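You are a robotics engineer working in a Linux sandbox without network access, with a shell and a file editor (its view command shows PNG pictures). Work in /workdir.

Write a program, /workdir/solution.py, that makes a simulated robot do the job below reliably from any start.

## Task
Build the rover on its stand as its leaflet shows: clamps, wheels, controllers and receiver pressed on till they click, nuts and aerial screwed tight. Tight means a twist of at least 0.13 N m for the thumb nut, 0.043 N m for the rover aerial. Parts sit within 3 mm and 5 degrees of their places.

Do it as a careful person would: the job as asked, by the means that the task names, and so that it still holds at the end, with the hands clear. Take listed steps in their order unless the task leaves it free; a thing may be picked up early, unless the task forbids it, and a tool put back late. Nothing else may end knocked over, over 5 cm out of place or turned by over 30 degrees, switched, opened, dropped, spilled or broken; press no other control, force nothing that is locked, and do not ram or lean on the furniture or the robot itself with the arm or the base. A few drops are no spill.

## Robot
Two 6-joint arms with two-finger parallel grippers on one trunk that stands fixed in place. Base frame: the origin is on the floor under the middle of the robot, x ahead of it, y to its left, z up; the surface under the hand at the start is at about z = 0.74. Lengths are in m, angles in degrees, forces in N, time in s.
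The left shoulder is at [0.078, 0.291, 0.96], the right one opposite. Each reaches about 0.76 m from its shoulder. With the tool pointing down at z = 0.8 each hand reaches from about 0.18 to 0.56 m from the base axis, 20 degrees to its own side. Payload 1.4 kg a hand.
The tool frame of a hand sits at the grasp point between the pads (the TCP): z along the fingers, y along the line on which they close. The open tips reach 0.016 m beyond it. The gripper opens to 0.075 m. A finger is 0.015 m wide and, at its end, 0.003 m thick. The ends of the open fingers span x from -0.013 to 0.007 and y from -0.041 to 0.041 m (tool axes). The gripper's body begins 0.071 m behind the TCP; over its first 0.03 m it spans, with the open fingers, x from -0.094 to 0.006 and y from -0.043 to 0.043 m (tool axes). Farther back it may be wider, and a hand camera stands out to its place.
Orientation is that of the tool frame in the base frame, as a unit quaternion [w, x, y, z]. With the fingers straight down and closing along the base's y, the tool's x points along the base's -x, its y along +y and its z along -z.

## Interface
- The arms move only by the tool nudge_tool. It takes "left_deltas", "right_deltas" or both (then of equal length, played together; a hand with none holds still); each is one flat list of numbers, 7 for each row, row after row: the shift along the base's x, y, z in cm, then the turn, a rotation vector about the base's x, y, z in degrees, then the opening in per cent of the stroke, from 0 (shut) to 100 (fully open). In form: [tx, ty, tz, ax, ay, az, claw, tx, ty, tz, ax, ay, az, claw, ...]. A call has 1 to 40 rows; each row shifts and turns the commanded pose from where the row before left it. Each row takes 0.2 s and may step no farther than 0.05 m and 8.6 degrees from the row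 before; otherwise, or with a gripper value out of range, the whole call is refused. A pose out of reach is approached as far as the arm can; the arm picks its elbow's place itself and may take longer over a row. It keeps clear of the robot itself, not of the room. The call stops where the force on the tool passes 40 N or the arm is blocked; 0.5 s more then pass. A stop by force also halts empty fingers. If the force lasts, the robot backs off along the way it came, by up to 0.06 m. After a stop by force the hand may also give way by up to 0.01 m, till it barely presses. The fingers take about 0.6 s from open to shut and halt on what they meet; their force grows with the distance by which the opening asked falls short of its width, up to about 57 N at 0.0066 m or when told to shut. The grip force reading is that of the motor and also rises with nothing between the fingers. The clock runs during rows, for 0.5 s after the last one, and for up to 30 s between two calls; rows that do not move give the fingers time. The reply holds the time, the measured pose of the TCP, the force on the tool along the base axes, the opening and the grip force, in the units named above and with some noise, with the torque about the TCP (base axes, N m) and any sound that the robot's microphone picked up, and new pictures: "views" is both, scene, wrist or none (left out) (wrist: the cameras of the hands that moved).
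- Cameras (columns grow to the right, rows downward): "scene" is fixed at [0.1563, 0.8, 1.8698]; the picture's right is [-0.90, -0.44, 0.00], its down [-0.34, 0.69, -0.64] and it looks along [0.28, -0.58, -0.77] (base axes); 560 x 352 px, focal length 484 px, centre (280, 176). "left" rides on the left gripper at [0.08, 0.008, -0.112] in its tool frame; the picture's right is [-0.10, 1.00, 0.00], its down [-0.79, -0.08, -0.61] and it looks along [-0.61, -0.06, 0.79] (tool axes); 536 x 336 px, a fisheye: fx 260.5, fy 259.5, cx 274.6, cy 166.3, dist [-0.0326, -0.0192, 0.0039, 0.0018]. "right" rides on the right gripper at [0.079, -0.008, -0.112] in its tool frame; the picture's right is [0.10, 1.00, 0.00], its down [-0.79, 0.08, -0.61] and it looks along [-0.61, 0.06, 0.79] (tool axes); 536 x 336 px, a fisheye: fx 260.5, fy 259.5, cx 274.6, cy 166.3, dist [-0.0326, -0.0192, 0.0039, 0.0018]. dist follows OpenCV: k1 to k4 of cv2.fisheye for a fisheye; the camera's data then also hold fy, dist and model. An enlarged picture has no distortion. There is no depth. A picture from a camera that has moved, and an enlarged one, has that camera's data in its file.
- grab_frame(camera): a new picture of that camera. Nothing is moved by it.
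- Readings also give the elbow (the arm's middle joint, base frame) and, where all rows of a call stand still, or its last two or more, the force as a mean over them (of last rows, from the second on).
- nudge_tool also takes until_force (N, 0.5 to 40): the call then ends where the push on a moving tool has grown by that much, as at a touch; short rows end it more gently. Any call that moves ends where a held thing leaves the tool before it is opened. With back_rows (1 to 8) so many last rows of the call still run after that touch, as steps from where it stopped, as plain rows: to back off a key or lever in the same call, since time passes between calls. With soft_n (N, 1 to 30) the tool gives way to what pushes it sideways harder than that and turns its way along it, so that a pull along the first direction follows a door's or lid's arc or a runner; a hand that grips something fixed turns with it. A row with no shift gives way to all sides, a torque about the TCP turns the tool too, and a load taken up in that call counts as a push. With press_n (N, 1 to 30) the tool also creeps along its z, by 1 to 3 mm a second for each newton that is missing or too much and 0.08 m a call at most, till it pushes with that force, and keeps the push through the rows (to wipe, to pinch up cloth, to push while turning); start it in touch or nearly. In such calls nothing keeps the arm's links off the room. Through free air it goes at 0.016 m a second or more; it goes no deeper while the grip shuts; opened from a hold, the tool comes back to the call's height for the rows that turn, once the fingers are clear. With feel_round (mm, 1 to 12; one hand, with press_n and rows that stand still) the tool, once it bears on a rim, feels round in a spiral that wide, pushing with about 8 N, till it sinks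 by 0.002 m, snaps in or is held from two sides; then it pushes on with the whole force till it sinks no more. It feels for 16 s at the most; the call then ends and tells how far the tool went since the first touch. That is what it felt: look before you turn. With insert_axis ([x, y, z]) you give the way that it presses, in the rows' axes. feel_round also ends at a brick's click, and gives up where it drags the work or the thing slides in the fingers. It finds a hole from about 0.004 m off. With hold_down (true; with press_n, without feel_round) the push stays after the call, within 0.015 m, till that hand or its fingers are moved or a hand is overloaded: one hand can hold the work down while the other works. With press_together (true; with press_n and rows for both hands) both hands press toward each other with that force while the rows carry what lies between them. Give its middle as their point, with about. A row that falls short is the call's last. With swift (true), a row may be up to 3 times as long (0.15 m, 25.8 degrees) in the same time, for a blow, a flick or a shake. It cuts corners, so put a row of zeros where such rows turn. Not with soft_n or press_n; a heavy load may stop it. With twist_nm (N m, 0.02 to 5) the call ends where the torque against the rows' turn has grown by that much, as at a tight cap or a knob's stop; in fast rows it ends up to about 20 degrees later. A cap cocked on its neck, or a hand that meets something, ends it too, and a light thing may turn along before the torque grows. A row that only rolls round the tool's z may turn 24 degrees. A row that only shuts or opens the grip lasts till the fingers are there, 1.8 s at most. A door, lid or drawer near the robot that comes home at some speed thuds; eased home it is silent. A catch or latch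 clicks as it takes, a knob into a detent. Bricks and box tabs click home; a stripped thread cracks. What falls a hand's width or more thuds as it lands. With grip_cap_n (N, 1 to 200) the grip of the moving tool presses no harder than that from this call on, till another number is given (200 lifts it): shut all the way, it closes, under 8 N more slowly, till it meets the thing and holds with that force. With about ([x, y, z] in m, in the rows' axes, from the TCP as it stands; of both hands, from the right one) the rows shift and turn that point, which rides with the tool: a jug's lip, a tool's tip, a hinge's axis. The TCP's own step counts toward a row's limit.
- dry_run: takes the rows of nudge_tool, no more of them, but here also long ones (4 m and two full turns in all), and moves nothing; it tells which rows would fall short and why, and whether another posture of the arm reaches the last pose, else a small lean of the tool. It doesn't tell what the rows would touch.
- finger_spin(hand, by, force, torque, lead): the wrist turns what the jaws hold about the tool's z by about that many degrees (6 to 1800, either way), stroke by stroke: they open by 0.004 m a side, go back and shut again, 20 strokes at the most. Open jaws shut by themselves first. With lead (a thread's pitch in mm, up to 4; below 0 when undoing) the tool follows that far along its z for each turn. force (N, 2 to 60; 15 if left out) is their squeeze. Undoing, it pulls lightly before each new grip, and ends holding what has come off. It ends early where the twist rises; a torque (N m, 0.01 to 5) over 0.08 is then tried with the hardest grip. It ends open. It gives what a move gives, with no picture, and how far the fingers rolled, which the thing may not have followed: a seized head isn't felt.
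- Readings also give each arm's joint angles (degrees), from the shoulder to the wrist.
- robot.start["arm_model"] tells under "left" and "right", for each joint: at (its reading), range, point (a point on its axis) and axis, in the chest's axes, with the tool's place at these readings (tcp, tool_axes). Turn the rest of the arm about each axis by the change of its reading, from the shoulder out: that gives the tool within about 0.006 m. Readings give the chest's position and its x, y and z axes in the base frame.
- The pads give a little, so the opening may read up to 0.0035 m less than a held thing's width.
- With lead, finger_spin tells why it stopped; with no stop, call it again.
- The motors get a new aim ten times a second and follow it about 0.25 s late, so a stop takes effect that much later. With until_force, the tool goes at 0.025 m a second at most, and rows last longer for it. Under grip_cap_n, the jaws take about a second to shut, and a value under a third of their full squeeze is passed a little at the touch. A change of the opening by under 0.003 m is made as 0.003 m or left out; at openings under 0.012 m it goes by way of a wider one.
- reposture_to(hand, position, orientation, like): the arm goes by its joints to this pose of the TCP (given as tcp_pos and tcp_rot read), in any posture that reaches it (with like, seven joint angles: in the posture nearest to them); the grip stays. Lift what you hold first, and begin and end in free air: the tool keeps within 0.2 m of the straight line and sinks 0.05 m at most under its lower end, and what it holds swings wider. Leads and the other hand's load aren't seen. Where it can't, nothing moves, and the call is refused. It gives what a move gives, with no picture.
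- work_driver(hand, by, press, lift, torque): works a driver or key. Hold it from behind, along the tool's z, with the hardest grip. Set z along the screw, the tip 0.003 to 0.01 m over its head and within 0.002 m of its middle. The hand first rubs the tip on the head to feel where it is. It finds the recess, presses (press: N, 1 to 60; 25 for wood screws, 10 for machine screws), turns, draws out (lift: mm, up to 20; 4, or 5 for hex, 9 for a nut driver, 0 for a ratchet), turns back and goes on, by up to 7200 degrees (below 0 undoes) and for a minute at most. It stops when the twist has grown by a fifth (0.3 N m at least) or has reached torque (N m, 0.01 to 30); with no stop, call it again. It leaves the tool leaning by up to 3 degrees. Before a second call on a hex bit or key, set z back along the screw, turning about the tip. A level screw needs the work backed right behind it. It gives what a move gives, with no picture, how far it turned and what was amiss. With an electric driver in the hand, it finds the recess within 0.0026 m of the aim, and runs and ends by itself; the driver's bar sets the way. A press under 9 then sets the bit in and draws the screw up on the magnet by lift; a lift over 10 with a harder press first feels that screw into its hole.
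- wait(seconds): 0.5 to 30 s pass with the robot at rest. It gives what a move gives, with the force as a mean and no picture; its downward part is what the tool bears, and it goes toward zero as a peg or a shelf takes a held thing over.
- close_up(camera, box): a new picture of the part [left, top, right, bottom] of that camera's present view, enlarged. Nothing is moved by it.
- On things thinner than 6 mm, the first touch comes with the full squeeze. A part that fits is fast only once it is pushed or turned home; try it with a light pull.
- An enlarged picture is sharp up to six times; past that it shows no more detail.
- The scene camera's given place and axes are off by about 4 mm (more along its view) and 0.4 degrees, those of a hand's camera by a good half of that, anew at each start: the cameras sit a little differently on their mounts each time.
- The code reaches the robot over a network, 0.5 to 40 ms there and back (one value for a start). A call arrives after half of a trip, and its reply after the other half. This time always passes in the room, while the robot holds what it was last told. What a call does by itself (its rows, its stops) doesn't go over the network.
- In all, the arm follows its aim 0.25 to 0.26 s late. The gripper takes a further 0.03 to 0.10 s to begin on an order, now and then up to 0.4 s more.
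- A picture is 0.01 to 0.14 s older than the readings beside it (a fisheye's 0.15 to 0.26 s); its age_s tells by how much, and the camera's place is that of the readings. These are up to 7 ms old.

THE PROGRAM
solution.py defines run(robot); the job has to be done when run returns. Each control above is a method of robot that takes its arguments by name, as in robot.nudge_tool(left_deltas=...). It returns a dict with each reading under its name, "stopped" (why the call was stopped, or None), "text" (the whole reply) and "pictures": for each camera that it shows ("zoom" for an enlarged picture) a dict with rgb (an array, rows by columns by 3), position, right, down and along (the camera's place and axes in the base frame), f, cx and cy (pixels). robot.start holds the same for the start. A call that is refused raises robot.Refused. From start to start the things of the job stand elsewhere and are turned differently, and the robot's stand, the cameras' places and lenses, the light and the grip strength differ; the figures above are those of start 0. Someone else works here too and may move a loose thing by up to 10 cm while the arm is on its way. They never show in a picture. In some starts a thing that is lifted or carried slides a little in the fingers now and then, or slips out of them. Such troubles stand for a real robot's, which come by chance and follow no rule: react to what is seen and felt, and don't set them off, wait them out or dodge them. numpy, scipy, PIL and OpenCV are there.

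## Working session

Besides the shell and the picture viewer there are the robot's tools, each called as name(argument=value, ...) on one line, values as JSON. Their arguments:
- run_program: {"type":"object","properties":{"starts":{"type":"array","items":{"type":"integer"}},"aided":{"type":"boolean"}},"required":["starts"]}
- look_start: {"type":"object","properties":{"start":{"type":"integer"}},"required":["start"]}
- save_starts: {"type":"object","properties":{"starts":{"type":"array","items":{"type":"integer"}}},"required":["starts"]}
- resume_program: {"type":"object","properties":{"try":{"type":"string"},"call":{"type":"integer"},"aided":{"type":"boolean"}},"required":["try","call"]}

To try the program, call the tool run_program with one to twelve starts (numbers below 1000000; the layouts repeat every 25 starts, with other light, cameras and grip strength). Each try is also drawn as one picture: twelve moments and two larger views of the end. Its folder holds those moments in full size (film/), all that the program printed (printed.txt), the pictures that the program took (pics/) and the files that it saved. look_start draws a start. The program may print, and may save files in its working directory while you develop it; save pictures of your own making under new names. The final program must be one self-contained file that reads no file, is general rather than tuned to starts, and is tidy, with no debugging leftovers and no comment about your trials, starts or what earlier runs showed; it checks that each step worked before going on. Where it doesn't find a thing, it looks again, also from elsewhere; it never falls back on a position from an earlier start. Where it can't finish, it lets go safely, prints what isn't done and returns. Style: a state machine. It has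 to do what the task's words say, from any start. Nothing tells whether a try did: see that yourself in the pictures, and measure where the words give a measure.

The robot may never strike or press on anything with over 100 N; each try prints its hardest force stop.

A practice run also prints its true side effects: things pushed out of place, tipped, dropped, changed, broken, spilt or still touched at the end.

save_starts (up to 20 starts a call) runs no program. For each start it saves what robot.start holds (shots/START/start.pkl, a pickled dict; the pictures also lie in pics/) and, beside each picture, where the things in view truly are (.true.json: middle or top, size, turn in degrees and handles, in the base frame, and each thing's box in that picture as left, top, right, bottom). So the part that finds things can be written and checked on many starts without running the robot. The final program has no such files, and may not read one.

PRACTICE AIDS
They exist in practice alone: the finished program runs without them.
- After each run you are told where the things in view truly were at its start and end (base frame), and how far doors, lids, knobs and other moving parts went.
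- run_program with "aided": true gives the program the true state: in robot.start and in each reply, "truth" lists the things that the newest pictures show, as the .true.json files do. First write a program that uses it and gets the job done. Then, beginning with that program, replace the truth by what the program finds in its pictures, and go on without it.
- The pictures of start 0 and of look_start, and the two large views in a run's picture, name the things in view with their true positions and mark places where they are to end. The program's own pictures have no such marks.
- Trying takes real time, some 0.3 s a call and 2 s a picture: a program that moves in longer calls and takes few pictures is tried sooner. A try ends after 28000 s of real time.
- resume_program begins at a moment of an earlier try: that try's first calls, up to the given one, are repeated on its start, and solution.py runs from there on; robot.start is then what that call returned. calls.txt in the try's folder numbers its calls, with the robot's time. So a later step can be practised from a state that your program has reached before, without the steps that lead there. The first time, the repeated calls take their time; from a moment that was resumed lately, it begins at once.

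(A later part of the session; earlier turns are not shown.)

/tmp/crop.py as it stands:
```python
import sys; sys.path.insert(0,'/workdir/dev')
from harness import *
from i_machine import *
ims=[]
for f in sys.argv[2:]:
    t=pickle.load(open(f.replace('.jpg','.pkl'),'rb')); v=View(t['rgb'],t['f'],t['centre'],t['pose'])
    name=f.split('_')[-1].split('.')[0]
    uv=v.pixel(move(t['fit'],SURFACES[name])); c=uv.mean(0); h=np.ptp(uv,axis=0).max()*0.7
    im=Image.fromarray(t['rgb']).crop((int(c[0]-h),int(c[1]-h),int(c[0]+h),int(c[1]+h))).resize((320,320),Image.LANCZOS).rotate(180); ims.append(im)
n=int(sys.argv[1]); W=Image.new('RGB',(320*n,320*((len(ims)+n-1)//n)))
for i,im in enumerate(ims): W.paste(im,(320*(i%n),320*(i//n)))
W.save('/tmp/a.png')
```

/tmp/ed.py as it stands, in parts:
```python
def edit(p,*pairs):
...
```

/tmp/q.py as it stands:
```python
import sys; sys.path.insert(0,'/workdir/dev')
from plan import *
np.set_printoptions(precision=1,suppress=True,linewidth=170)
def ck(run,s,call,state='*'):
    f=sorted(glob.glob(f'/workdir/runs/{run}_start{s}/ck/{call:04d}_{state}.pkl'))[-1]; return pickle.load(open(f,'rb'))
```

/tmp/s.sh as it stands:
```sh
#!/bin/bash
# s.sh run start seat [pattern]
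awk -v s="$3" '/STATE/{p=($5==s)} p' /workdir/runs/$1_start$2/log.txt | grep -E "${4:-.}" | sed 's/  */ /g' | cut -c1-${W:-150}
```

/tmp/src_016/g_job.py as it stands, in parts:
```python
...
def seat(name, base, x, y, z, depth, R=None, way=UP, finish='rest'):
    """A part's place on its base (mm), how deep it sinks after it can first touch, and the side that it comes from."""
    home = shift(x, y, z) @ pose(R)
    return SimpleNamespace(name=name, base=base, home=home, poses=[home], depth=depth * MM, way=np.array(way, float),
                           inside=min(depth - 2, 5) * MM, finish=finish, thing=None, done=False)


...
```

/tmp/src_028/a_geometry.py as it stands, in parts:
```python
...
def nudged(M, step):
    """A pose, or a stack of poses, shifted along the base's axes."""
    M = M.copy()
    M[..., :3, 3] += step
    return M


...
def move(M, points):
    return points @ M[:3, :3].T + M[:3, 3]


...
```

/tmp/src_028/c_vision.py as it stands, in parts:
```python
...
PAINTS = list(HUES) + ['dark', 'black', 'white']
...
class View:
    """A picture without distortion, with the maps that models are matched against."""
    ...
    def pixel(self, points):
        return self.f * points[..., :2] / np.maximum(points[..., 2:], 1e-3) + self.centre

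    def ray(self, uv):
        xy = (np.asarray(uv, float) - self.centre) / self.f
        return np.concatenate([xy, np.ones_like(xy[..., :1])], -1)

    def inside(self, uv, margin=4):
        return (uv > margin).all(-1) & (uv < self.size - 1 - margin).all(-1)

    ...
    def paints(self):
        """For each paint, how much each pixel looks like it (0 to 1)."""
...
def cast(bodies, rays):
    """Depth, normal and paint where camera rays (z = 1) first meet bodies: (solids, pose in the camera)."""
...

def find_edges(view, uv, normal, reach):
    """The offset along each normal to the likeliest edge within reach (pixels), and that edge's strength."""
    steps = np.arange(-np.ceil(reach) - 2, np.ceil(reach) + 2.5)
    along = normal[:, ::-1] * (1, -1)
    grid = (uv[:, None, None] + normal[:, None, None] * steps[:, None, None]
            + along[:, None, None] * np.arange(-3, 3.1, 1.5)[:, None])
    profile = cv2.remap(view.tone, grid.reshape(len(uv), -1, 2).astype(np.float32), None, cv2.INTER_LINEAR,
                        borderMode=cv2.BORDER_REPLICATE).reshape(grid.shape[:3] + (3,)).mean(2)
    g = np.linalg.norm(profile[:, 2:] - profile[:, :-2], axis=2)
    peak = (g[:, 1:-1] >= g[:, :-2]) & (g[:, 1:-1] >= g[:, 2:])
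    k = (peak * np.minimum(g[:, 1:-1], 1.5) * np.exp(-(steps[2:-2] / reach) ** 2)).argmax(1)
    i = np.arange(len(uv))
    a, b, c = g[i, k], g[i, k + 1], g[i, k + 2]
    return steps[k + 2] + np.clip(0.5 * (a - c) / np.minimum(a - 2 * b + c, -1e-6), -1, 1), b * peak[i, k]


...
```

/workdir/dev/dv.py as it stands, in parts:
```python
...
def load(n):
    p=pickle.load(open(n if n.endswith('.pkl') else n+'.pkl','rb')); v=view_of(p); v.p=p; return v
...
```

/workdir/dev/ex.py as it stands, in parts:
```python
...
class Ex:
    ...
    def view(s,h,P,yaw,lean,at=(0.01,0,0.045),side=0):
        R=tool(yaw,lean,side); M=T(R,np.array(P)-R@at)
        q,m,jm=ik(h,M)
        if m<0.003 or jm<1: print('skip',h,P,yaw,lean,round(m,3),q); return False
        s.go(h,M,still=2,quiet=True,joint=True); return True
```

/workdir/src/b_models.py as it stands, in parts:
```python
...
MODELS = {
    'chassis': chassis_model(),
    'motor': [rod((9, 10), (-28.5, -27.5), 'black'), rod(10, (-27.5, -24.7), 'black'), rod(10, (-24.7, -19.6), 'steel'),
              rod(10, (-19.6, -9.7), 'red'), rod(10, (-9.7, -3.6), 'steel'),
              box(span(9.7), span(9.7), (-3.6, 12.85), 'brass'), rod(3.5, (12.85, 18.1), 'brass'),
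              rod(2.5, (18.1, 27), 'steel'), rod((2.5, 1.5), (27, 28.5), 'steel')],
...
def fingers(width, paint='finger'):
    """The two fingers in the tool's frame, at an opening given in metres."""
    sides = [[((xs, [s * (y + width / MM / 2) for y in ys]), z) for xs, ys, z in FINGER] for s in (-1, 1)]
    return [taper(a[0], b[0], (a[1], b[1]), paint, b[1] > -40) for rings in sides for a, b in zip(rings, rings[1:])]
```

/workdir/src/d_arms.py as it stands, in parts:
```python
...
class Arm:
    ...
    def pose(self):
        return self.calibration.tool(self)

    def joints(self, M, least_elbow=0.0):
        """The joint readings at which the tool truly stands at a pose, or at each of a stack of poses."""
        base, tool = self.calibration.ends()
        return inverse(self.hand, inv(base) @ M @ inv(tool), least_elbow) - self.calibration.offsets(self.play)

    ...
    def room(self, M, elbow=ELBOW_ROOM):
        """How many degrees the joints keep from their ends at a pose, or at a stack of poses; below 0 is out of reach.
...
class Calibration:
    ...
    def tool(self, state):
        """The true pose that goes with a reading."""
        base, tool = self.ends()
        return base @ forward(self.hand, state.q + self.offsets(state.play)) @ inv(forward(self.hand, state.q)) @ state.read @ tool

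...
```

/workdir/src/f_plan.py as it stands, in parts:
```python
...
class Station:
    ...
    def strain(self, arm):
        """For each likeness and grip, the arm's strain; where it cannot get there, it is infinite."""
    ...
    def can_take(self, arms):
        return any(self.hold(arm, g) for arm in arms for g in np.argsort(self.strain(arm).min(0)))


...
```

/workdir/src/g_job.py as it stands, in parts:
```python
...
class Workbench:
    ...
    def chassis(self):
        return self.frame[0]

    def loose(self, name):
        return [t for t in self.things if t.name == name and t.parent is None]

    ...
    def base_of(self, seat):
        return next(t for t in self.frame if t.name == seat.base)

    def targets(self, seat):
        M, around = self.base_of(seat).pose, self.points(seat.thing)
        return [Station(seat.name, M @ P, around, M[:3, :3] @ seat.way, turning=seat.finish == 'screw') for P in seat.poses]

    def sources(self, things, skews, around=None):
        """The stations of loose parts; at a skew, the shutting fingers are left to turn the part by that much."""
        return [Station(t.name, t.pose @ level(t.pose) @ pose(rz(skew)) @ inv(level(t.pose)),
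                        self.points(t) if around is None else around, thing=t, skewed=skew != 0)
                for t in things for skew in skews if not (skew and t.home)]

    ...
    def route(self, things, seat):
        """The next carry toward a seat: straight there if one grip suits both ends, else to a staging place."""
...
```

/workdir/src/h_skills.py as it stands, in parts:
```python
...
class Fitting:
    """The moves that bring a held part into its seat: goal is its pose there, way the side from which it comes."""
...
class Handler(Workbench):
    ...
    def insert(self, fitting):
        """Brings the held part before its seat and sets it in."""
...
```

```bash
cd /workdir; T=runs/029_start82/tr; ls $T/03[0-3]*clamp.jpg | xargs -n1 basename | tr '\n' ' '; python /tmp/crop.py 4 $T/0302_clamp.jpg $T/0309_clamp.jpg $T/0311_clamp.jpg $T/0328_clamp.jpg  $T/0330_clamp.jpg; W=170 /tmp/s.sh 029 82 17 'STATE|TROUBLE|ROUTE|aim|MISFIT|grip|TEXT|!|found '| head -20; W=170 /tmp/s.sh 029 82 0 | sed -n 1,24p;  W=170 /tmp/s.sh 029 79 0 | sed -n 1,50p
```

```text
0302_clamp.jpg 0302x_clamp.jpg 0309_clamp.jpg 0309x_clamp.jpg 0309xx_clamp.jpg 0311_clamp.jpg 0311x_clamp.jpg 0311xx_clamp.jpg 0328_clamp.jpg 0328x_clamp.jpg 0328xx_clamp.jpg 0330_clamp.jpg 0330x_clamp.jpg [1740 2527s] STATE plan 17 aerial
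[1740 2527s] STATE finish 17 aerial
[1740 2527s] STATE choose 17 aerial
[64 141s] STATE plan 0 motor
[64 141s] ROUTE right 5.0 0.48 [425.6 -6.22 749.93]
[64 141s] STATE inspect 0 motor
[67 150s] see rack found 0.78 sure 0.75 surprise 2.6 moved [ 0.44 0.12 0.22 -1.1 3.01 -1.65]
[67 150s] see wheel found 0.7 sure 0.47 surprise 0.3 moved [ 0.18 0.01 -0.69 -0.34 -2.59 -0.12]
[67 150s] see wheel found 0.71 sure 0.48 surprise 0.1 moved [ 0.68 0.02 -0.51 -0.23 -1.19 -0.71]
[67 150s] see wheel found 0.72 sure 0.67 surprise 4.9 moved [ 0.82 0.07 0.28 -0.31 -1.16 -1.1 ]
[67 150s] see holder found 0.0 sure 0.0 surprise 0.0 moved [0. 0. 0. 0. 0. 0.]
[67 150s] see holder found 0.0 sure 0.0 surprise 0.0 moved [0. 0. 0. 0. 0. 0.]
[67 150s] see aerial found 0.0 sure 0.0 surprise 0.0 moved [0. 0. 0. 0. 0. 0.]
[67 150s] see aerial found 0.0 sure 0.0 surprise 0.0 moved [0. 0. 0. 0. 0. 0.]
[67 150s] see motor found 0.94 sure 0.91 surprise 1.1 moved [ 0.24 0.32 0.97 -0.32 0.9 0.39]
[67 150s] see motor found 0.84 sure 0.82 surprise 1.0 moved [ 0.23 0.01 0.7 -1.2 1.51 -0.92]
[67 150s] STATE plan 0 motor
[67 150s] ROUTE right 5.0 0.43 [424.4 -4.71 748.98]
[67 150s] STATE take 0 motor
[70 156s] see motor found 0.81 sure 0.79 surprise 1.0 moved [ 0.28 0.25 -0.13 0.12 -0.01 -0.35]
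[72 160s] grip 3.6 for 5.0 [-0.06 -0.07 0.04 -0.77 0.65 0.43]
[75 162s] see motor found 0.87 sure 0.86 surprise 0.5 moved [-0.34 -0.24 -0.22 0.3 -0.22 0.09]
[75 162s] STATE fit 0 motor
[78 167s] see motor found 0.83 sure 0.82 surprise 0.7 moved [-0.6 -0.21 -0.09 0.12 -0.53 -0.18]
[78 167s] see motor found 0.82 sure 0.81 surprise 0.2 moved [-0.25 -0.44 0. -0.03 -0.26 -0.24]
[78 167s] see chassis found 0.81 sure 0.0 surprise 39.1 moved [ -0.85 2.86 0.16 -9.6 -1.68 -10.46]
[78 167s] aim 49.39 [6.19 1.45 0.02] room 14.36 -2.53
[57 113s] STATE plan 0 motor
[57 113s] ROUTE left 5.0 1.07 [525.97 165.57 749.94]
[57 113s] STATE inspect 0 motor
[60 126s] see battery found 0.94 sure 0.74 surprise 4.9 moved [-0.56 0.27 -0.07 0.71 -1.36 -2.08]
[60 126s] see motor found 0.79 sure 0.74 surprise 0.6 moved [-0.09 0.03 -0.16 -0.06 1.49 -0.83]
[60 126s] see controller found 0.73 sure 0.44 surprise 4.2 moved [-0.28 -0.15 -3.65 -3.07 7.27 1.5 ]
[60 126s] see controller found 0.93 sure 0.58 surprise 2.3 moved [-1.29 0.53 -0.77 -4.29 7.22 1.52]
[60 126s] see motor found 0.82 sure 0.74 surprise 0.6 moved [ 0.12 -0.09 0.59 -0.57 0.61 -0.92]
[60 126s] STATE plan 0 motor
[60 126s] ROUTE left 5.0 1.18 [525.4 166.18 748.98]
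[60 126s] STATE take 0 motor
[63 131s] see motor found 0.86 sure 0.78 surprise 1.5 moved [ 0.42 0.07 0.1 -0.21 0.89 0.09]
[65 134s] grip 5.6 for 5.0 [-0.33 -0.09 -0.17 0.05 -0.92 0.92]
[68 137s] see motor found 0.88 sure 0.57 surprise 11.0 moved [ 0.46 -0.32 2.38 0.65 0.64 -0.15]
[68 137s] see motor found 0.89 sure 0.58 surprise 5.5 moved [ 0.49 -0.8 2.74 0.56 0.9 0. ]
[68 137s] STATE fit 0 motor
[71 143s] see motor found 0.74 sure 0.35 surprise 2.2 moved [ 1.88 0.09 0.07 -0.48 0.37 -0.56]
[71 143s] see motor found 0.69 sure 0.36 surprise 6.4 moved [ 0.65 -0.86 0.67 -1.09 4.73 1.35]
[71 143s] see motor found 0.69 sure 0.36 surprise 3.0 moved [-0.63 -1.92 -0.62 0.77 -2.78 -0.85]
[71 143s] see chassis found 0.7 sure 0.0 surprise 2.1 moved [-0.13 -0.04 -0.04 -0.15 -0.23 0.91]
[71 143s] aim 45.59 [-2.25 4.26 0. ] room 32.41 1.95
[73 146s] see motor found 0.84 sure 0.5 surprise 7.3 moved [ 0.83 -0.22 2.19 0.97 0.35 -0.3 ]
[73 146s] see motor found 0.8 sure 0.52 surprise 5.9 moved [-1.25 -0.61 2.54 1.38 -0.83 -0.03]
[73 146s] see chassis found 0.68 sure 0.0 surprise 1.7 moved [-0.03 0.01 -0.03 0.01 0.16 0.81]
[73 146s] aim 20.12 [-2.27 2.81 0. ] room 29.39 2.46
[77 152s] advance 14.59 [-0.59 1.06 -0. ]
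[78 153s] advance 7.04 [-0.5 0.71 -0. ]
[79 154s] advance 6.73 [ 0.15 -0.16 -0. ]
[80 155s] pushed (3,) 1.57 [-2.78 2.72 -0. ]
[81 157s] advance -0.02 [-0.07 1.15 -0. ]
[84 158s] see motor found 0.77 sure 0.44 surprise 3.6 moved [ 0.66 -0.12 1.58 0.78 -0.08 -0.24]
[84 158s] see motor found 0.75 sure 0.44 surprise 0.3 moved [-0.51 -0.39 0.08 -0.02 -0.6 0.09]
[84 158s] see motor found 0.76 sure 0.45 surprise 0.2 moved [-0.51 -0.66 0.06 -0.01 -0.57 0.11]
[84 158s] see chassis found 0.59 sure 0.0 surprise 0.2 moved [ 0.13 0.06 0.1 -0.42 0.58 0.49]
[84 158s] aim -0.02 [0.27 0.67 0. ] room 30.37 3.09
[87 165s] STATE check 0 motor
[88 165s] see chassis found 0.68 sure 0.0 surprise 2.0 moved [-0.12 -0.04 -0.08 0.12 -0.81 0.38]
[88 165s] see motor found 0.78 sure 0.73 surprise 0.7 moved [-0.03 -0.28 0.42 -0.22 0.32 -0.04]
[88 165s] MISFIT motor [-0.23 0.32 0.15] 0.42 0.73
[88 165s] STATE accept 0 motor
[88 165s] STATE choose 0 motor
```

View /tmp/a.png

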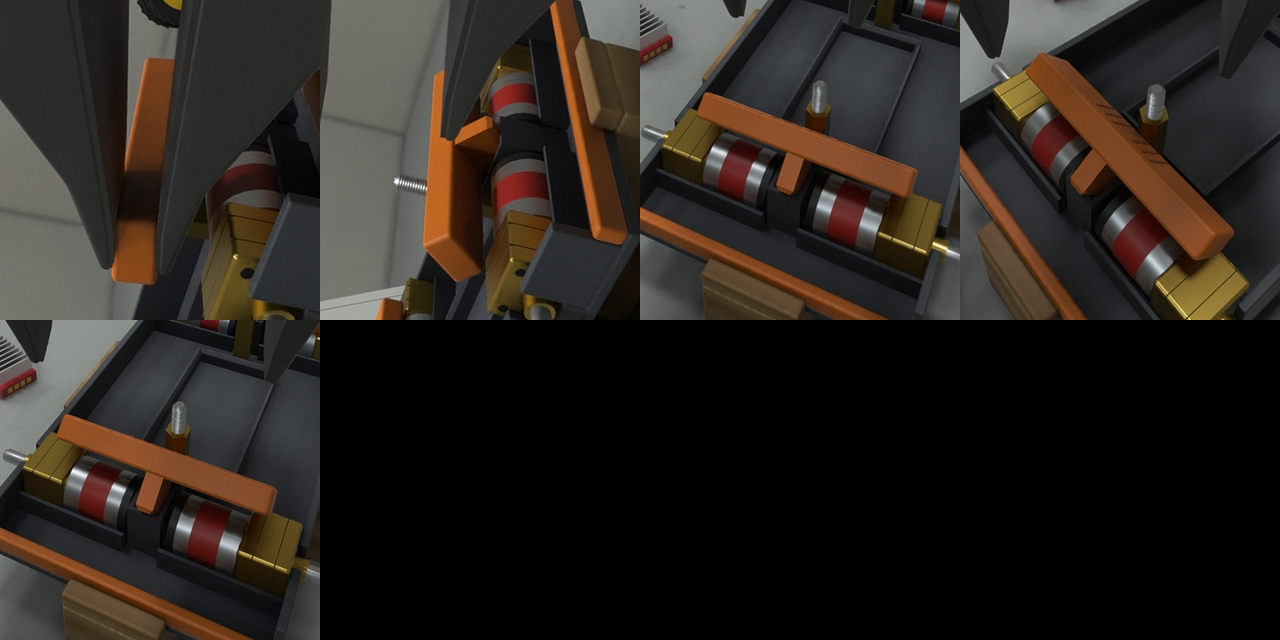

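```bash
cd /workdir; W=170 /tmp/s.sh 029 79 1 | sed -n 1,42p | grep -v "see wheel\|see rack"; sed -n 101,108p runs/029_start79/calls.txt; cat > /tmp/t.py <<'E'
exec(open('/tmp/q.py').read())
for c in (100,127):
    j=ck('029',79,c,'fit'); a=j.carry.arm
    F=Fitting(a,j.seat,j.carry.leave.part,j.base_of(j.seat).pose)
    M=nudged(F.tool(j.seat.rim + 0.012), 0.02 * UP)
    print(a.hand,a.q,a.joints(M),a.joints(F.tool(0)),a.room(M),a.calibration.x, j.chassis.pose[:3,3], M[:3,3])
j=ck('029',82,1740,'plan')
for t in j.things:
    if t.name in('aerial','holder'): print(t.name,t.pose[:3,3]/MM,t.home,t.rest,t.spread)
s=j.sources(j.loose('aerial'),(0,))[0]; print(s.can_take(j.arms),[np.isfinite(s.strain(a)).sum() for a in j.arms])
tg=j.targets(j.seat)[0]; print(tg.can_take(j.arms),[np.isfinite(tg.strain(a)).sum() for a in j.arms])
print(j.route(j.loose('aerial'),j.seat))
E
python /tmp/t.py
```

```text
[88 165s] STATE plan 1 motor
[88 165s] ROUTE right 5.0 1.07 [ 581.33 -155.58 749.88]
[88 165s] STATE inspect 1 motor
[92 179s] see motor found 0.81 sure 0.74 surprise 1.2 moved [-0.03 -0.17 1.26 -0.3 -0.95 -1.25]
[92 179s] see controller found 0.83 sure 0.71 surprise 0.1 moved [ 0. -0.07 -0.21 -0.67 -0.33 -0.39]
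[92 179s] see motor found 0.81 sure 0.71 surprise 0.8 moved [-0.02 0.09 0.82 -0.28 -0.94 -1.11]
[92 179s] STATE plan 1 motor
[92 179s] ROUTE right 5.0 1.07 [ 581.05 -156.52 748.79]
[92 179s] STATE take 1 motor
[95 184s] see motor found 0.89 sure 0.83 surprise 0.7 moved [-0.22 0.12 -0.16 -0.32 -0.68 -0.71]
[97 188s] grip 3.6 for 5.0 [ 0.21 -0.1 -0.27 -0.57 -0.67 -0.25]
[100 191s] see motor found 0.89 sure 0.42 surprise 1.6 moved [ 0.52 -0.02 -0.23 0.45 -0.81 0.23]
[100 191s] see motor found 0.89 sure 0.41 surprise 0.6 moved [ 0.45 -0.05 -0.28 0.4 -1.12 0.35]
[100 191s] see motor found 0.89 sure 0.42 surprise 0.4 moved [ 0.48 -0.03 0.06 0.45 -0.59 0.11]
[100 191s] STATE fit 1 motor
[104 199s] ! nudge_tool stopped: stopped in row 1 (right hand): the force on the tool passed its limit at 40 N (the readings are from after the stop); the commanded pose 
[108 201s] see motor found 0.62 sure 0.14 surprise 1.2 moved [-0.54 0.43 0.38 -0.19 0.18 -0.73]
[108 201s] see motor found 0.88 sure 0.35 surprise 2.2 moved [ 8.31 -0.33 0.74 -0.58 -0.04 3.95]
[108 201s] see motor found 0.91 sure 0.38 surprise 0.9 moved [ 8.13 -0.21 1.2 -0.71 -0.44 4.08]
[108 201s] see chassis found 0.76 sure 0.0 surprise 13.9 moved [ 0.06 0.12 0.21 10.6 3.51 2.63]
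[108 201s] aim 19.68 [-32.66 -19.5 0. ] room -16.24 -1.25
[108 201s] TROUBLE the motor sits badly in the fingers
[108 201s] STATE recover 1 motor
[112 209s] see motor found 0.88 sure 0.4 surprise 1.3 moved [ 0.55 0.4 -0.23 0.42 0.11 -0.31]
[112 209s] see motor found 0.87 sure 0.38 surprise 0.8 moved [ 0.76 0.7 -0.31 0.52 0.42 -0.46]
[112 209s] see motor found 0.89 sure 0.39 surprise 1.0 moved [ 0.9 1.3 0.28 0.67 1.24 -0.93]
[117 218s] STATE plan 1 motor
[117 218s] ROUTE right 5.0 1.64 [ 580.62 -156.75 748.71]
[117 218s] STATE inspect 1 motor
[119 226s] see motor found 0.85 sure 0.79 surprise 5.4 moved [-0.03 0.54 0.01 0.44 0.82 -2.66]
[119 226s] STATE plan 1 motor
[119 226s] ROUTE right 5.0 2.1 [ 581.06 -155.94 747.24]
[119 226s] STATE take 1 motor
[122 233s] see motor found 0.88 sure 0.83 surprise 0.7 moved [ 0.09 -0.04 0.01 0.19 -0.17 -1.13]
[124 236s] grip 3.6 for 5.0 [ 0.03 -0.06 0.11 0.38 0.09 -0.49]
[127 239s] see motor found 0.88 sure 0.83 surprise 1.7 moved [-0.14 0.66 0.15 0.13 -0.63 -0.61]
[127 239s] see motor found 0.88 sure 0.83 surprise 0.7 moved [-0.07 0.85 0.15 0.15 -0.64 -0.72]
[127 239s] STATE fit 1 motor
101 193.3 s reposture_to
102 197.2 s nudge_tool
103 197.9 s nudge_tool
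104 198.8 s nudge_tool
105 199.5 s reposture_to
106 200.2 s nudge_tool
107 200.9 s nudge_tool
108 200.9 s close_up
right [  9.4  45.8  83.3  29.   65.4 -74.2] [ 23.8  76.2  13.9  63.9  68.1 -66.9] [ 24.   72.1  34.1  47.7  68.2 -66.7] -16.23921488820876 [-1.   0.1 -0.1  4.5 -2.1  1.7 -0.7  0.1 -0.  22.9  2.2 -3.1  0.  -0.3  0.   0.6  0.2 -1.8] [0.6 0.  0.8] [ 0.6 -0.   0.8]
right [  6.6  48.4  80.2  35.6  83.8 100.7] [ 21.4  73.5  21.4  66.8  85.7 109. ] [ 21.6  72.3  35.6  53.7  85.7 109.3] -8.904186031287953 [-1.   0.2 -0.3  4.6 -2.   1.6 -0.6  0.1 -0.  22.4  2.1 -3.3  0.  -0.3  0.   0.5  0.3 -1.8] [0.6 0.  0.8] [ 0.6 -0.   0.8]
holder [460.9 251.3 741.4] None [[1. 0. 0. 0.]
 [0. 1. 0. 0.]
 [0. 0. 1. 0.]
 [0. 0. 0. 1.]] 2.0
aerial [460.8 250.5 739.3] <e_world.Thing object at 0x7fe254bcc950> [[1. 0. 0. 0.]
 [0. 1. 0. 0.]
 [0. 0. 1. 0.]
 [0. 0. 0. 1.]] 2.0
False [np.int64(324), np.int64(4)]
True [np.int64(0), np.int64(59)]
None
```

```bash
cd /workdir; cp -r src /tmp/src_029; cat dev/ed.py; cat > /tmp/e.py <<'E'
import sys; sys.path.insert(0,'/workdir/dev')
from ed import edit
edit('c_vision.py',
("def find_edges(",'''def favours(view, solids, one, two, others=()):
    """How much better the picture's paints suit a model at the pose one than at the pose two (-1 to 1), going by
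    the pixels in which the two differ."""
    corners = np.vstack([move(M, s.corners) for s in solids for M in (one, two)])
    uv, size = view.pixel(corners), corners[:, 2].mean() / view.f
    low, high = np.clip(uv.min(0), 0, view.size - 1), np.clip(uv.max(0), 0, view.size - 1)
    step = max(0.6 * MM / size, 1.0)
    grid = np.stack(np.meshgrid(*[np.arange(a, b + 1e-3, step) for a, b in zip(low, high)]), -1).reshape(-1, 2)
    (near, _, first), (far, _, second) = (cast([(solids, M)], view.ray(grid)) for M in (one, two))
    differ = (first != second) & (np.minimum(near, far) < cast(others, view.ray(grid))[0])
    u, v = np.round(grid[differ]).astype(int).T
    votes = sum((2 * layer[v, u] - 1) @ (1.0 * (first[differ] == paint) - (second[differ] == paint))
                for paint, layer in zip(PAINTS, view.paints()))
    return float(np.clip(votes / (differ.sum() + 8 * (MM / size / step) ** 2), -1, 1))


def find_edges('''))
E
python /tmp/e.py; cat > /tmp/t.py <<'E'
exec(open('/tmp/q.py').read())
import time
for name in ('clamp','receiver','deck','wheel'):
  print(name)
  for d in sorted(glob.glob('/workdir/runs/029_start*')):
    log=open(d+'/log.txt').read().split('\n'); out=[]; state=None
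    for l in log:
        if 'STATE' in l: state=l.split()[3]; continue
        if f'see {name}' in l and state in('inspect','take','drag'):
            call=int(l[1:].split()[0])
            if out and out[-1][0]==call: continue
            f=sorted(glob.glob(f'{d}/tr/{call:04d}_{name}.pkl'))[0]; t=pickle.load(open(f,'rb')); v=View(t['rgb'],t['f'],t['centre'],t['pose'])
            M=v.pose@t['fit']; mid=move(M,MODELS[name][0].centre); T=pose(rz(180),mid)@pose(None,-mid)@M
            sure=float(l.split('sure')[1].split()[0])
            if sure<0.35 or M[2,3]>0.78: continue
            t0=time.time(); x=favours(v,MODELS[name],t['fit'],inv(v.pose)@T,[(fingers(round(t['width'],4)),t['tool'])])
            out.append((call,x,time.time()-t0))
    print('  ',d[-2:],' '.join(f'{c}:{x:.2f}' for c,x,_ in out[:14]), f'{max([o[2] for o in out],default=0):.2f}s')
E
python /tmp/t.py
```

```text
def edit(p,*pairs):
    p='/workdir/src/'+p; s=open(p).read()
    for a,b in pairs:
        if isinstance(a,tuple):
            i=s.index(a[0]); j=s.index(a[1],i) if a[1] else len(s); s=s[:i]+b+s[j:]
        else:
            assert s.count(a)==1,(s.count(a),a); s=s.replace(a,b)
    open(p,'w').write(s)
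clamp
   75 65:0.87 206:0.93 209:0.95 226:0.68 229:0.64 292:0.90 296:0.90 0.07s
   76 94:0.90 96:0.90 107:0.77 211:0.88 239:0.88 242:0.93 258:0.71 261:0.72 323:-0.88 327:-0.86 0.06s
   77 105:0.87 273:0.83 276:0.70 332:0.88 335:0.93 0.05s
   78 71:0.72 203:0.85 207:0.44 227:0.69 230:0.60 275:0.47 278:0.69 0.06s
   79 243:0.55 246:0.54 287:0.91 291:0.94 308:0.89 311:0.86 0.06s
   80 61:0.90 222:0.87 225:0.90 240:0.62 243:0.44 282:0.93 286:0.93 302:0.71 305:0.67 0.05s
   81 68:0.92 83:0.74 85:-0.28 324:0.86 354:0.93 357:0.94 372:0.79 375:0.75 411:0.95 423:0.93 426:0.95 0.06s
   82 122:0.94 219:0.79 222:0.72 264:0.95 267:0.96 284:0.92 287:0.94 0.05s
   83 184:0.80 264:0.40 350:-0.88 355:-0.05 425:0.94 428:0.89 442:0.70 445:0.79 0.05s
   84 93:0.80 257:0.69 260:0.52 317:0.66 324:0.74 327:0.66 0.05s
   85 60:0.82 63:0.81 133:0.92 230:0.76 233:0.58 275:0.77 279:0.77 0.06s
   86 136:0.48 200:-0.86 203:-0.89 219:-0.62 223:0.73 265:0.94 269:0.97 287:0.94 290:0.95 0.06s
receiver
   75 339:1.00 1017:1.00 1020:1.00 1027:0.25 1037:1.00 1040:1.00 0.05s
   76 1254:0.56 0.04s
   77 74:1.00 2242:0.98 0.05s
   78 203:0.34 915:1.00 918:1.00 1042:-1.00 1045:1.00 0.05s
   79 181:1.00 1085:1.00 1088:1.00 0.05s
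   80 74:1.00 931:1.00 934:-0.07 949:1.00 952:0.46 0.05s
   81 205:1.00 1028:1.00 1031:1.00 1046:1.00 1049:1.00 0.05s
   82 1191:1.00 1654:1.00 1657:1.00 0.05s
   83 497:1.00 1121:1.00 1124:1.00 1139:1.00 1142:1.00 0.05s
   84 793:1.00 1023:1.00 1026:1.00 0.05s
   85 230:1.00 1139:1.00 1142:1.00 0.05s
   86 136:0.86 1082:1.00 1085:1.00 1100:1.00 1103:1.00 0.05s
deck
   75 391:0.82 563:1.00 567:1.00 574:1.00 0.13s
   76 80:0.88 82:0.72 553:0.46 586:0.91 590:1.00 609:1.00 612:1.00 770:1.00 773:1.00 779:1.00 939:1.00 942:1.00 948:1.00 1093:0.57 0.24s
   77 90:-0.51 93:1.00 332:1.00 1172:0.74 1773:0.72 1776:1.00 0.17s
   78 530:1.00 533:1.00 0.12s
   79 388:1.00 556:1.00 559:1.00 564:1.00 0.17s
   80 561:1.00 565:1.00 582:1.00 585:1.00 0.17s
   81 256:1.00 653:1.00 656:1.00 661:1.00 0.17s
   82 122:0.70 525:1.00 529:1.00 680:1.00 684:1.00 839:0.70 843:-0.32 0.17s
   83 732:1.00 735:1.00 750:1.00 753:1.00 0.17s
   84 166:0.54 612:1.00 615:1.00 623:1.00 0.17s
   85 430:0.95 638:1.00 642:1.00 656:1.00 0.13s
   86 105:0.68 549:1.00 552:1.00 575:1.00 579:1.00 586:1.00 0.12s
wheel
   75 68:-0.76 177:0.21 339:0.27 342:0.51 391:0.36 394:0.54 432:0.09 435:0.33 478:0.11 481:0.31 0.06s
   76 107:-0.22 211:0.87 239:-0.61 421:0.08 424:0.54 463:0.26 466:0.59 510:-0.07 513:0.31 0.06s
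   77 105:-0.48 189:0.54 224:-0.47 377:-0.01 380:0.37 425:-0.07 428:0.20 476:0.21 479:0.30 533:0.06 536:0.10 551:0.32 554:0.53 706:0.62 0.06s
   78 58:-0.14 71:-0.07 106:0.21 227:-0.09 335:0.23 338:0.19 379:0.04 382:0.50 423:-0.17 426:-0.11 465:-0.03 468:-0.02 0.09s
   79 119:-0.41 213:0.20 346:-0.04 349:0.43 388:-0.03 391:0.20 443:-0.05 446:0.25 483:0.33 486:0.04 0.07s
   80 74:-0.46 188:-0.65 345:0.14 348:0.01 388:-0.04 391:-0.20 428:-0.06 431:0.20 495:0.21 498:-0.03 0.08s
   81 205:-0.59 256:-0.69 296:0.30 462:0.23 465:0.04 505:0.15 508:0.08 542:0.07 545:0.44 583:0.07 586:0.27 0.09s
   82 67:0.31 88:-0.24 122:-0.84 332:0.00 335:-0.03 376:0.13 379:0.12 416:0.18 419:0.17 457:0.26 460:0.41 0.06s
   83 184:-0.52 321:-0.05 497:0.11 500:0.15 518:0.20 521:0.14 565:0.43 568:0.56 618:0.19 621:0.43 660:0.30 663:0.13 0.06s
   84 93:-0.53 128:-0.54 365:0.37 369:0.42 432:0.36 435:0.44 472:-0.07 475:0.36 511:0.06 514:0.05 0.06s
   85 169:-0.60 230:0.50 379:0.30 382:0.47 430:-0.13 433:0.15 473:0.15 476:0.41 527:0.28 530:0.04 0.05s
   86 60:0.08 105:-0.55 136:0.50 327:0.27 330:0.18 368:0.17 371:0.39 418:0.25 421:0.46 459:-0.06 462:-0.03 0.06s
```

```bash
cd /workdir; R=runs/029_start; python /tmp/crop.py 4 ${R}75/tr/0068_wheel.jpg ${R}76/tr/0211_wheel.jpg ${R}76/tr/0239_wheel.jpg ${R}77/tr/0189_wheel.jpg ${R}82/tr/0122_wheel.jpg ${R}81/tr/0256_wheel.jpg ${R}85/tr/0230_wheel.jpg ${R}80/tr/0188_wheel.jpg
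```

```text
(no output)
```

View /tmp/a.png

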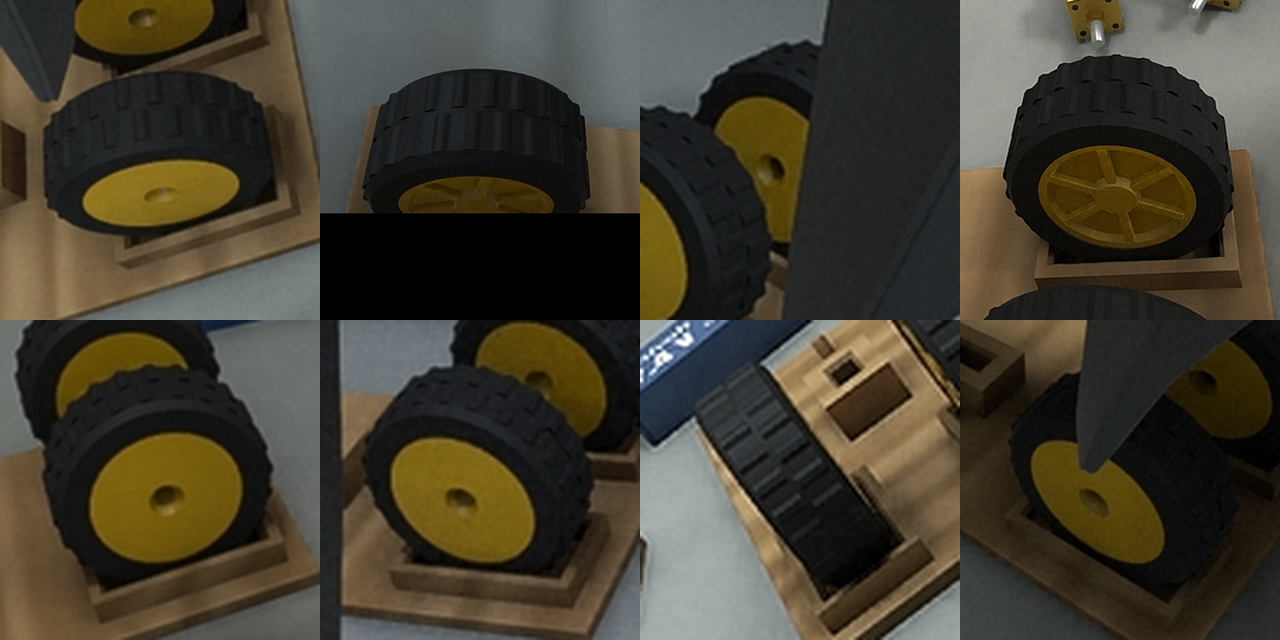

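```bash
cd /workdir; cat > /tmp/t.py <<'E'
exec(open('/tmp/q.py').read())
def rough(view,M):
    eye=inv(M)[:3,3]; face=np.sign(eye[2])
    uv=view.pixel(move(M,np.array([rz(a)@(11,0,9.9*face) for a in range(0,360,4)])*MM))
    u,v=np.clip(np.round(uv),0,view.size-1).astype(int).T
    seen=(view.paints()[PAINTS.index('yellow'),v,u]>0.3)&view.inside(uv); light=np.log(view.smooth[v,u].sum(1)+10)
    both=seen&np.roll(seen,2)
    if both.mean()<0.4 or abs(eye[2])<0.25*np.linalg.norm(eye): return None
    return face,np.percentile(np.abs(light-np.roll(light,2))[both],80),abs(eye[2])/np.linalg.norm(eye)
A={1:[],-1:[]}
for d in sorted(glob.glob('/workdir/runs/029_start*')):
    log=open(d+'/log.txt').read().split('\n'); seen=collections.Counter() if 0 else {}
    for l in log:
        if 'see wheel' in l:
            call=int(l[1:].split()[0]); k=seen[call]=seen.get(call,-1)+1
            if float(l.split('sure')[1].split()[0])<0.5: continue
            f=f'{d}/tr/{call:04d}{"x"*k}_wheel.pkl'
            if not os.path.exists(f): continue
            t=pickle.load(open(f,'rb')); v=View(t['rgb'],t['f'],t['centre'],t['pose']); r=rough(v,t['fit'])
            if r: A[r[0]].append((r[1],r[2],d[-2:],call))
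for k in A:
    x=sorted(A[k]); print(k,len(x)); print('  low',[f'{a:.3f}/{b:.1f}/{c}:{e}' for a,b,c,e in x[:14]]); print('  high',[f'{a:.3f}/{b:.1f}/{c}:{e}' for a,b,c,e in x[-14:]])
E
python /tmp/t.py
```

```text
1 29
  low ['0.037/0.5/77:105', '0.114/0.4/79:213', '0.147/0.3/76:211', '0.191/0.3/76:460', '0.192/0.3/76:460', '0.192/0.3/77:422', '0.194/0.6/77:189', '0.196/0.3/76:460', '0.199/0.3/77:422', '0.200/0.3/77:422', '0.204/0.4/78:106', '0.205/0.6/77:189', '0.243/0.3/75:388', '0.251/0.4/77:473']
  high ['0.265/0.3/85:427', '0.271/0.3/85:427', '0.277/0.3/75:429', '0.284/0.3/78:419', '0.290/0.3/86:415', '0.293/0.3/76:508', '0.296/0.3/76:508', '0.299/0.3/78:58', '0.304/0.3/76:508', '0.314/0.3/79:440', '0.314/0.3/84:468', '0.411/0.3/78:500', '0.422/0.3/80:425', '0.469/0.3/80:385']
-1 28
  low ['0.012/0.8/82:122', '0.015/0.8/82:67', '0.015/0.6/84:93', '0.017/0.4/75:68', '0.017/0.7/81:256', '0.018/0.7/80:74', '0.019/0.4/83:184', '0.019/0.7/75:177', '0.020/0.4/77:105', '0.024/0.8/81:205', '0.025/0.5/80:188', '0.026/0.7/82:88', '0.026/0.7/86:60', '0.027/0.6/75:68']
  high ['0.029/0.6/86:105', '0.030/0.5/83:184', '0.033/0.8/81:256', '0.035/0.7/84:93', '0.035/0.7/82:88', '0.037/0.8/80:74', '0.045/0.8/81:296', '0.045/0.6/77:224', '0.047/0.7/86:105', '0.051/0.6/79:119', '0.063/0.7/80:188', '0.086/0.6/77:1025', '0.103/0.7/76:239', '0.120/0.7/76:239']
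```

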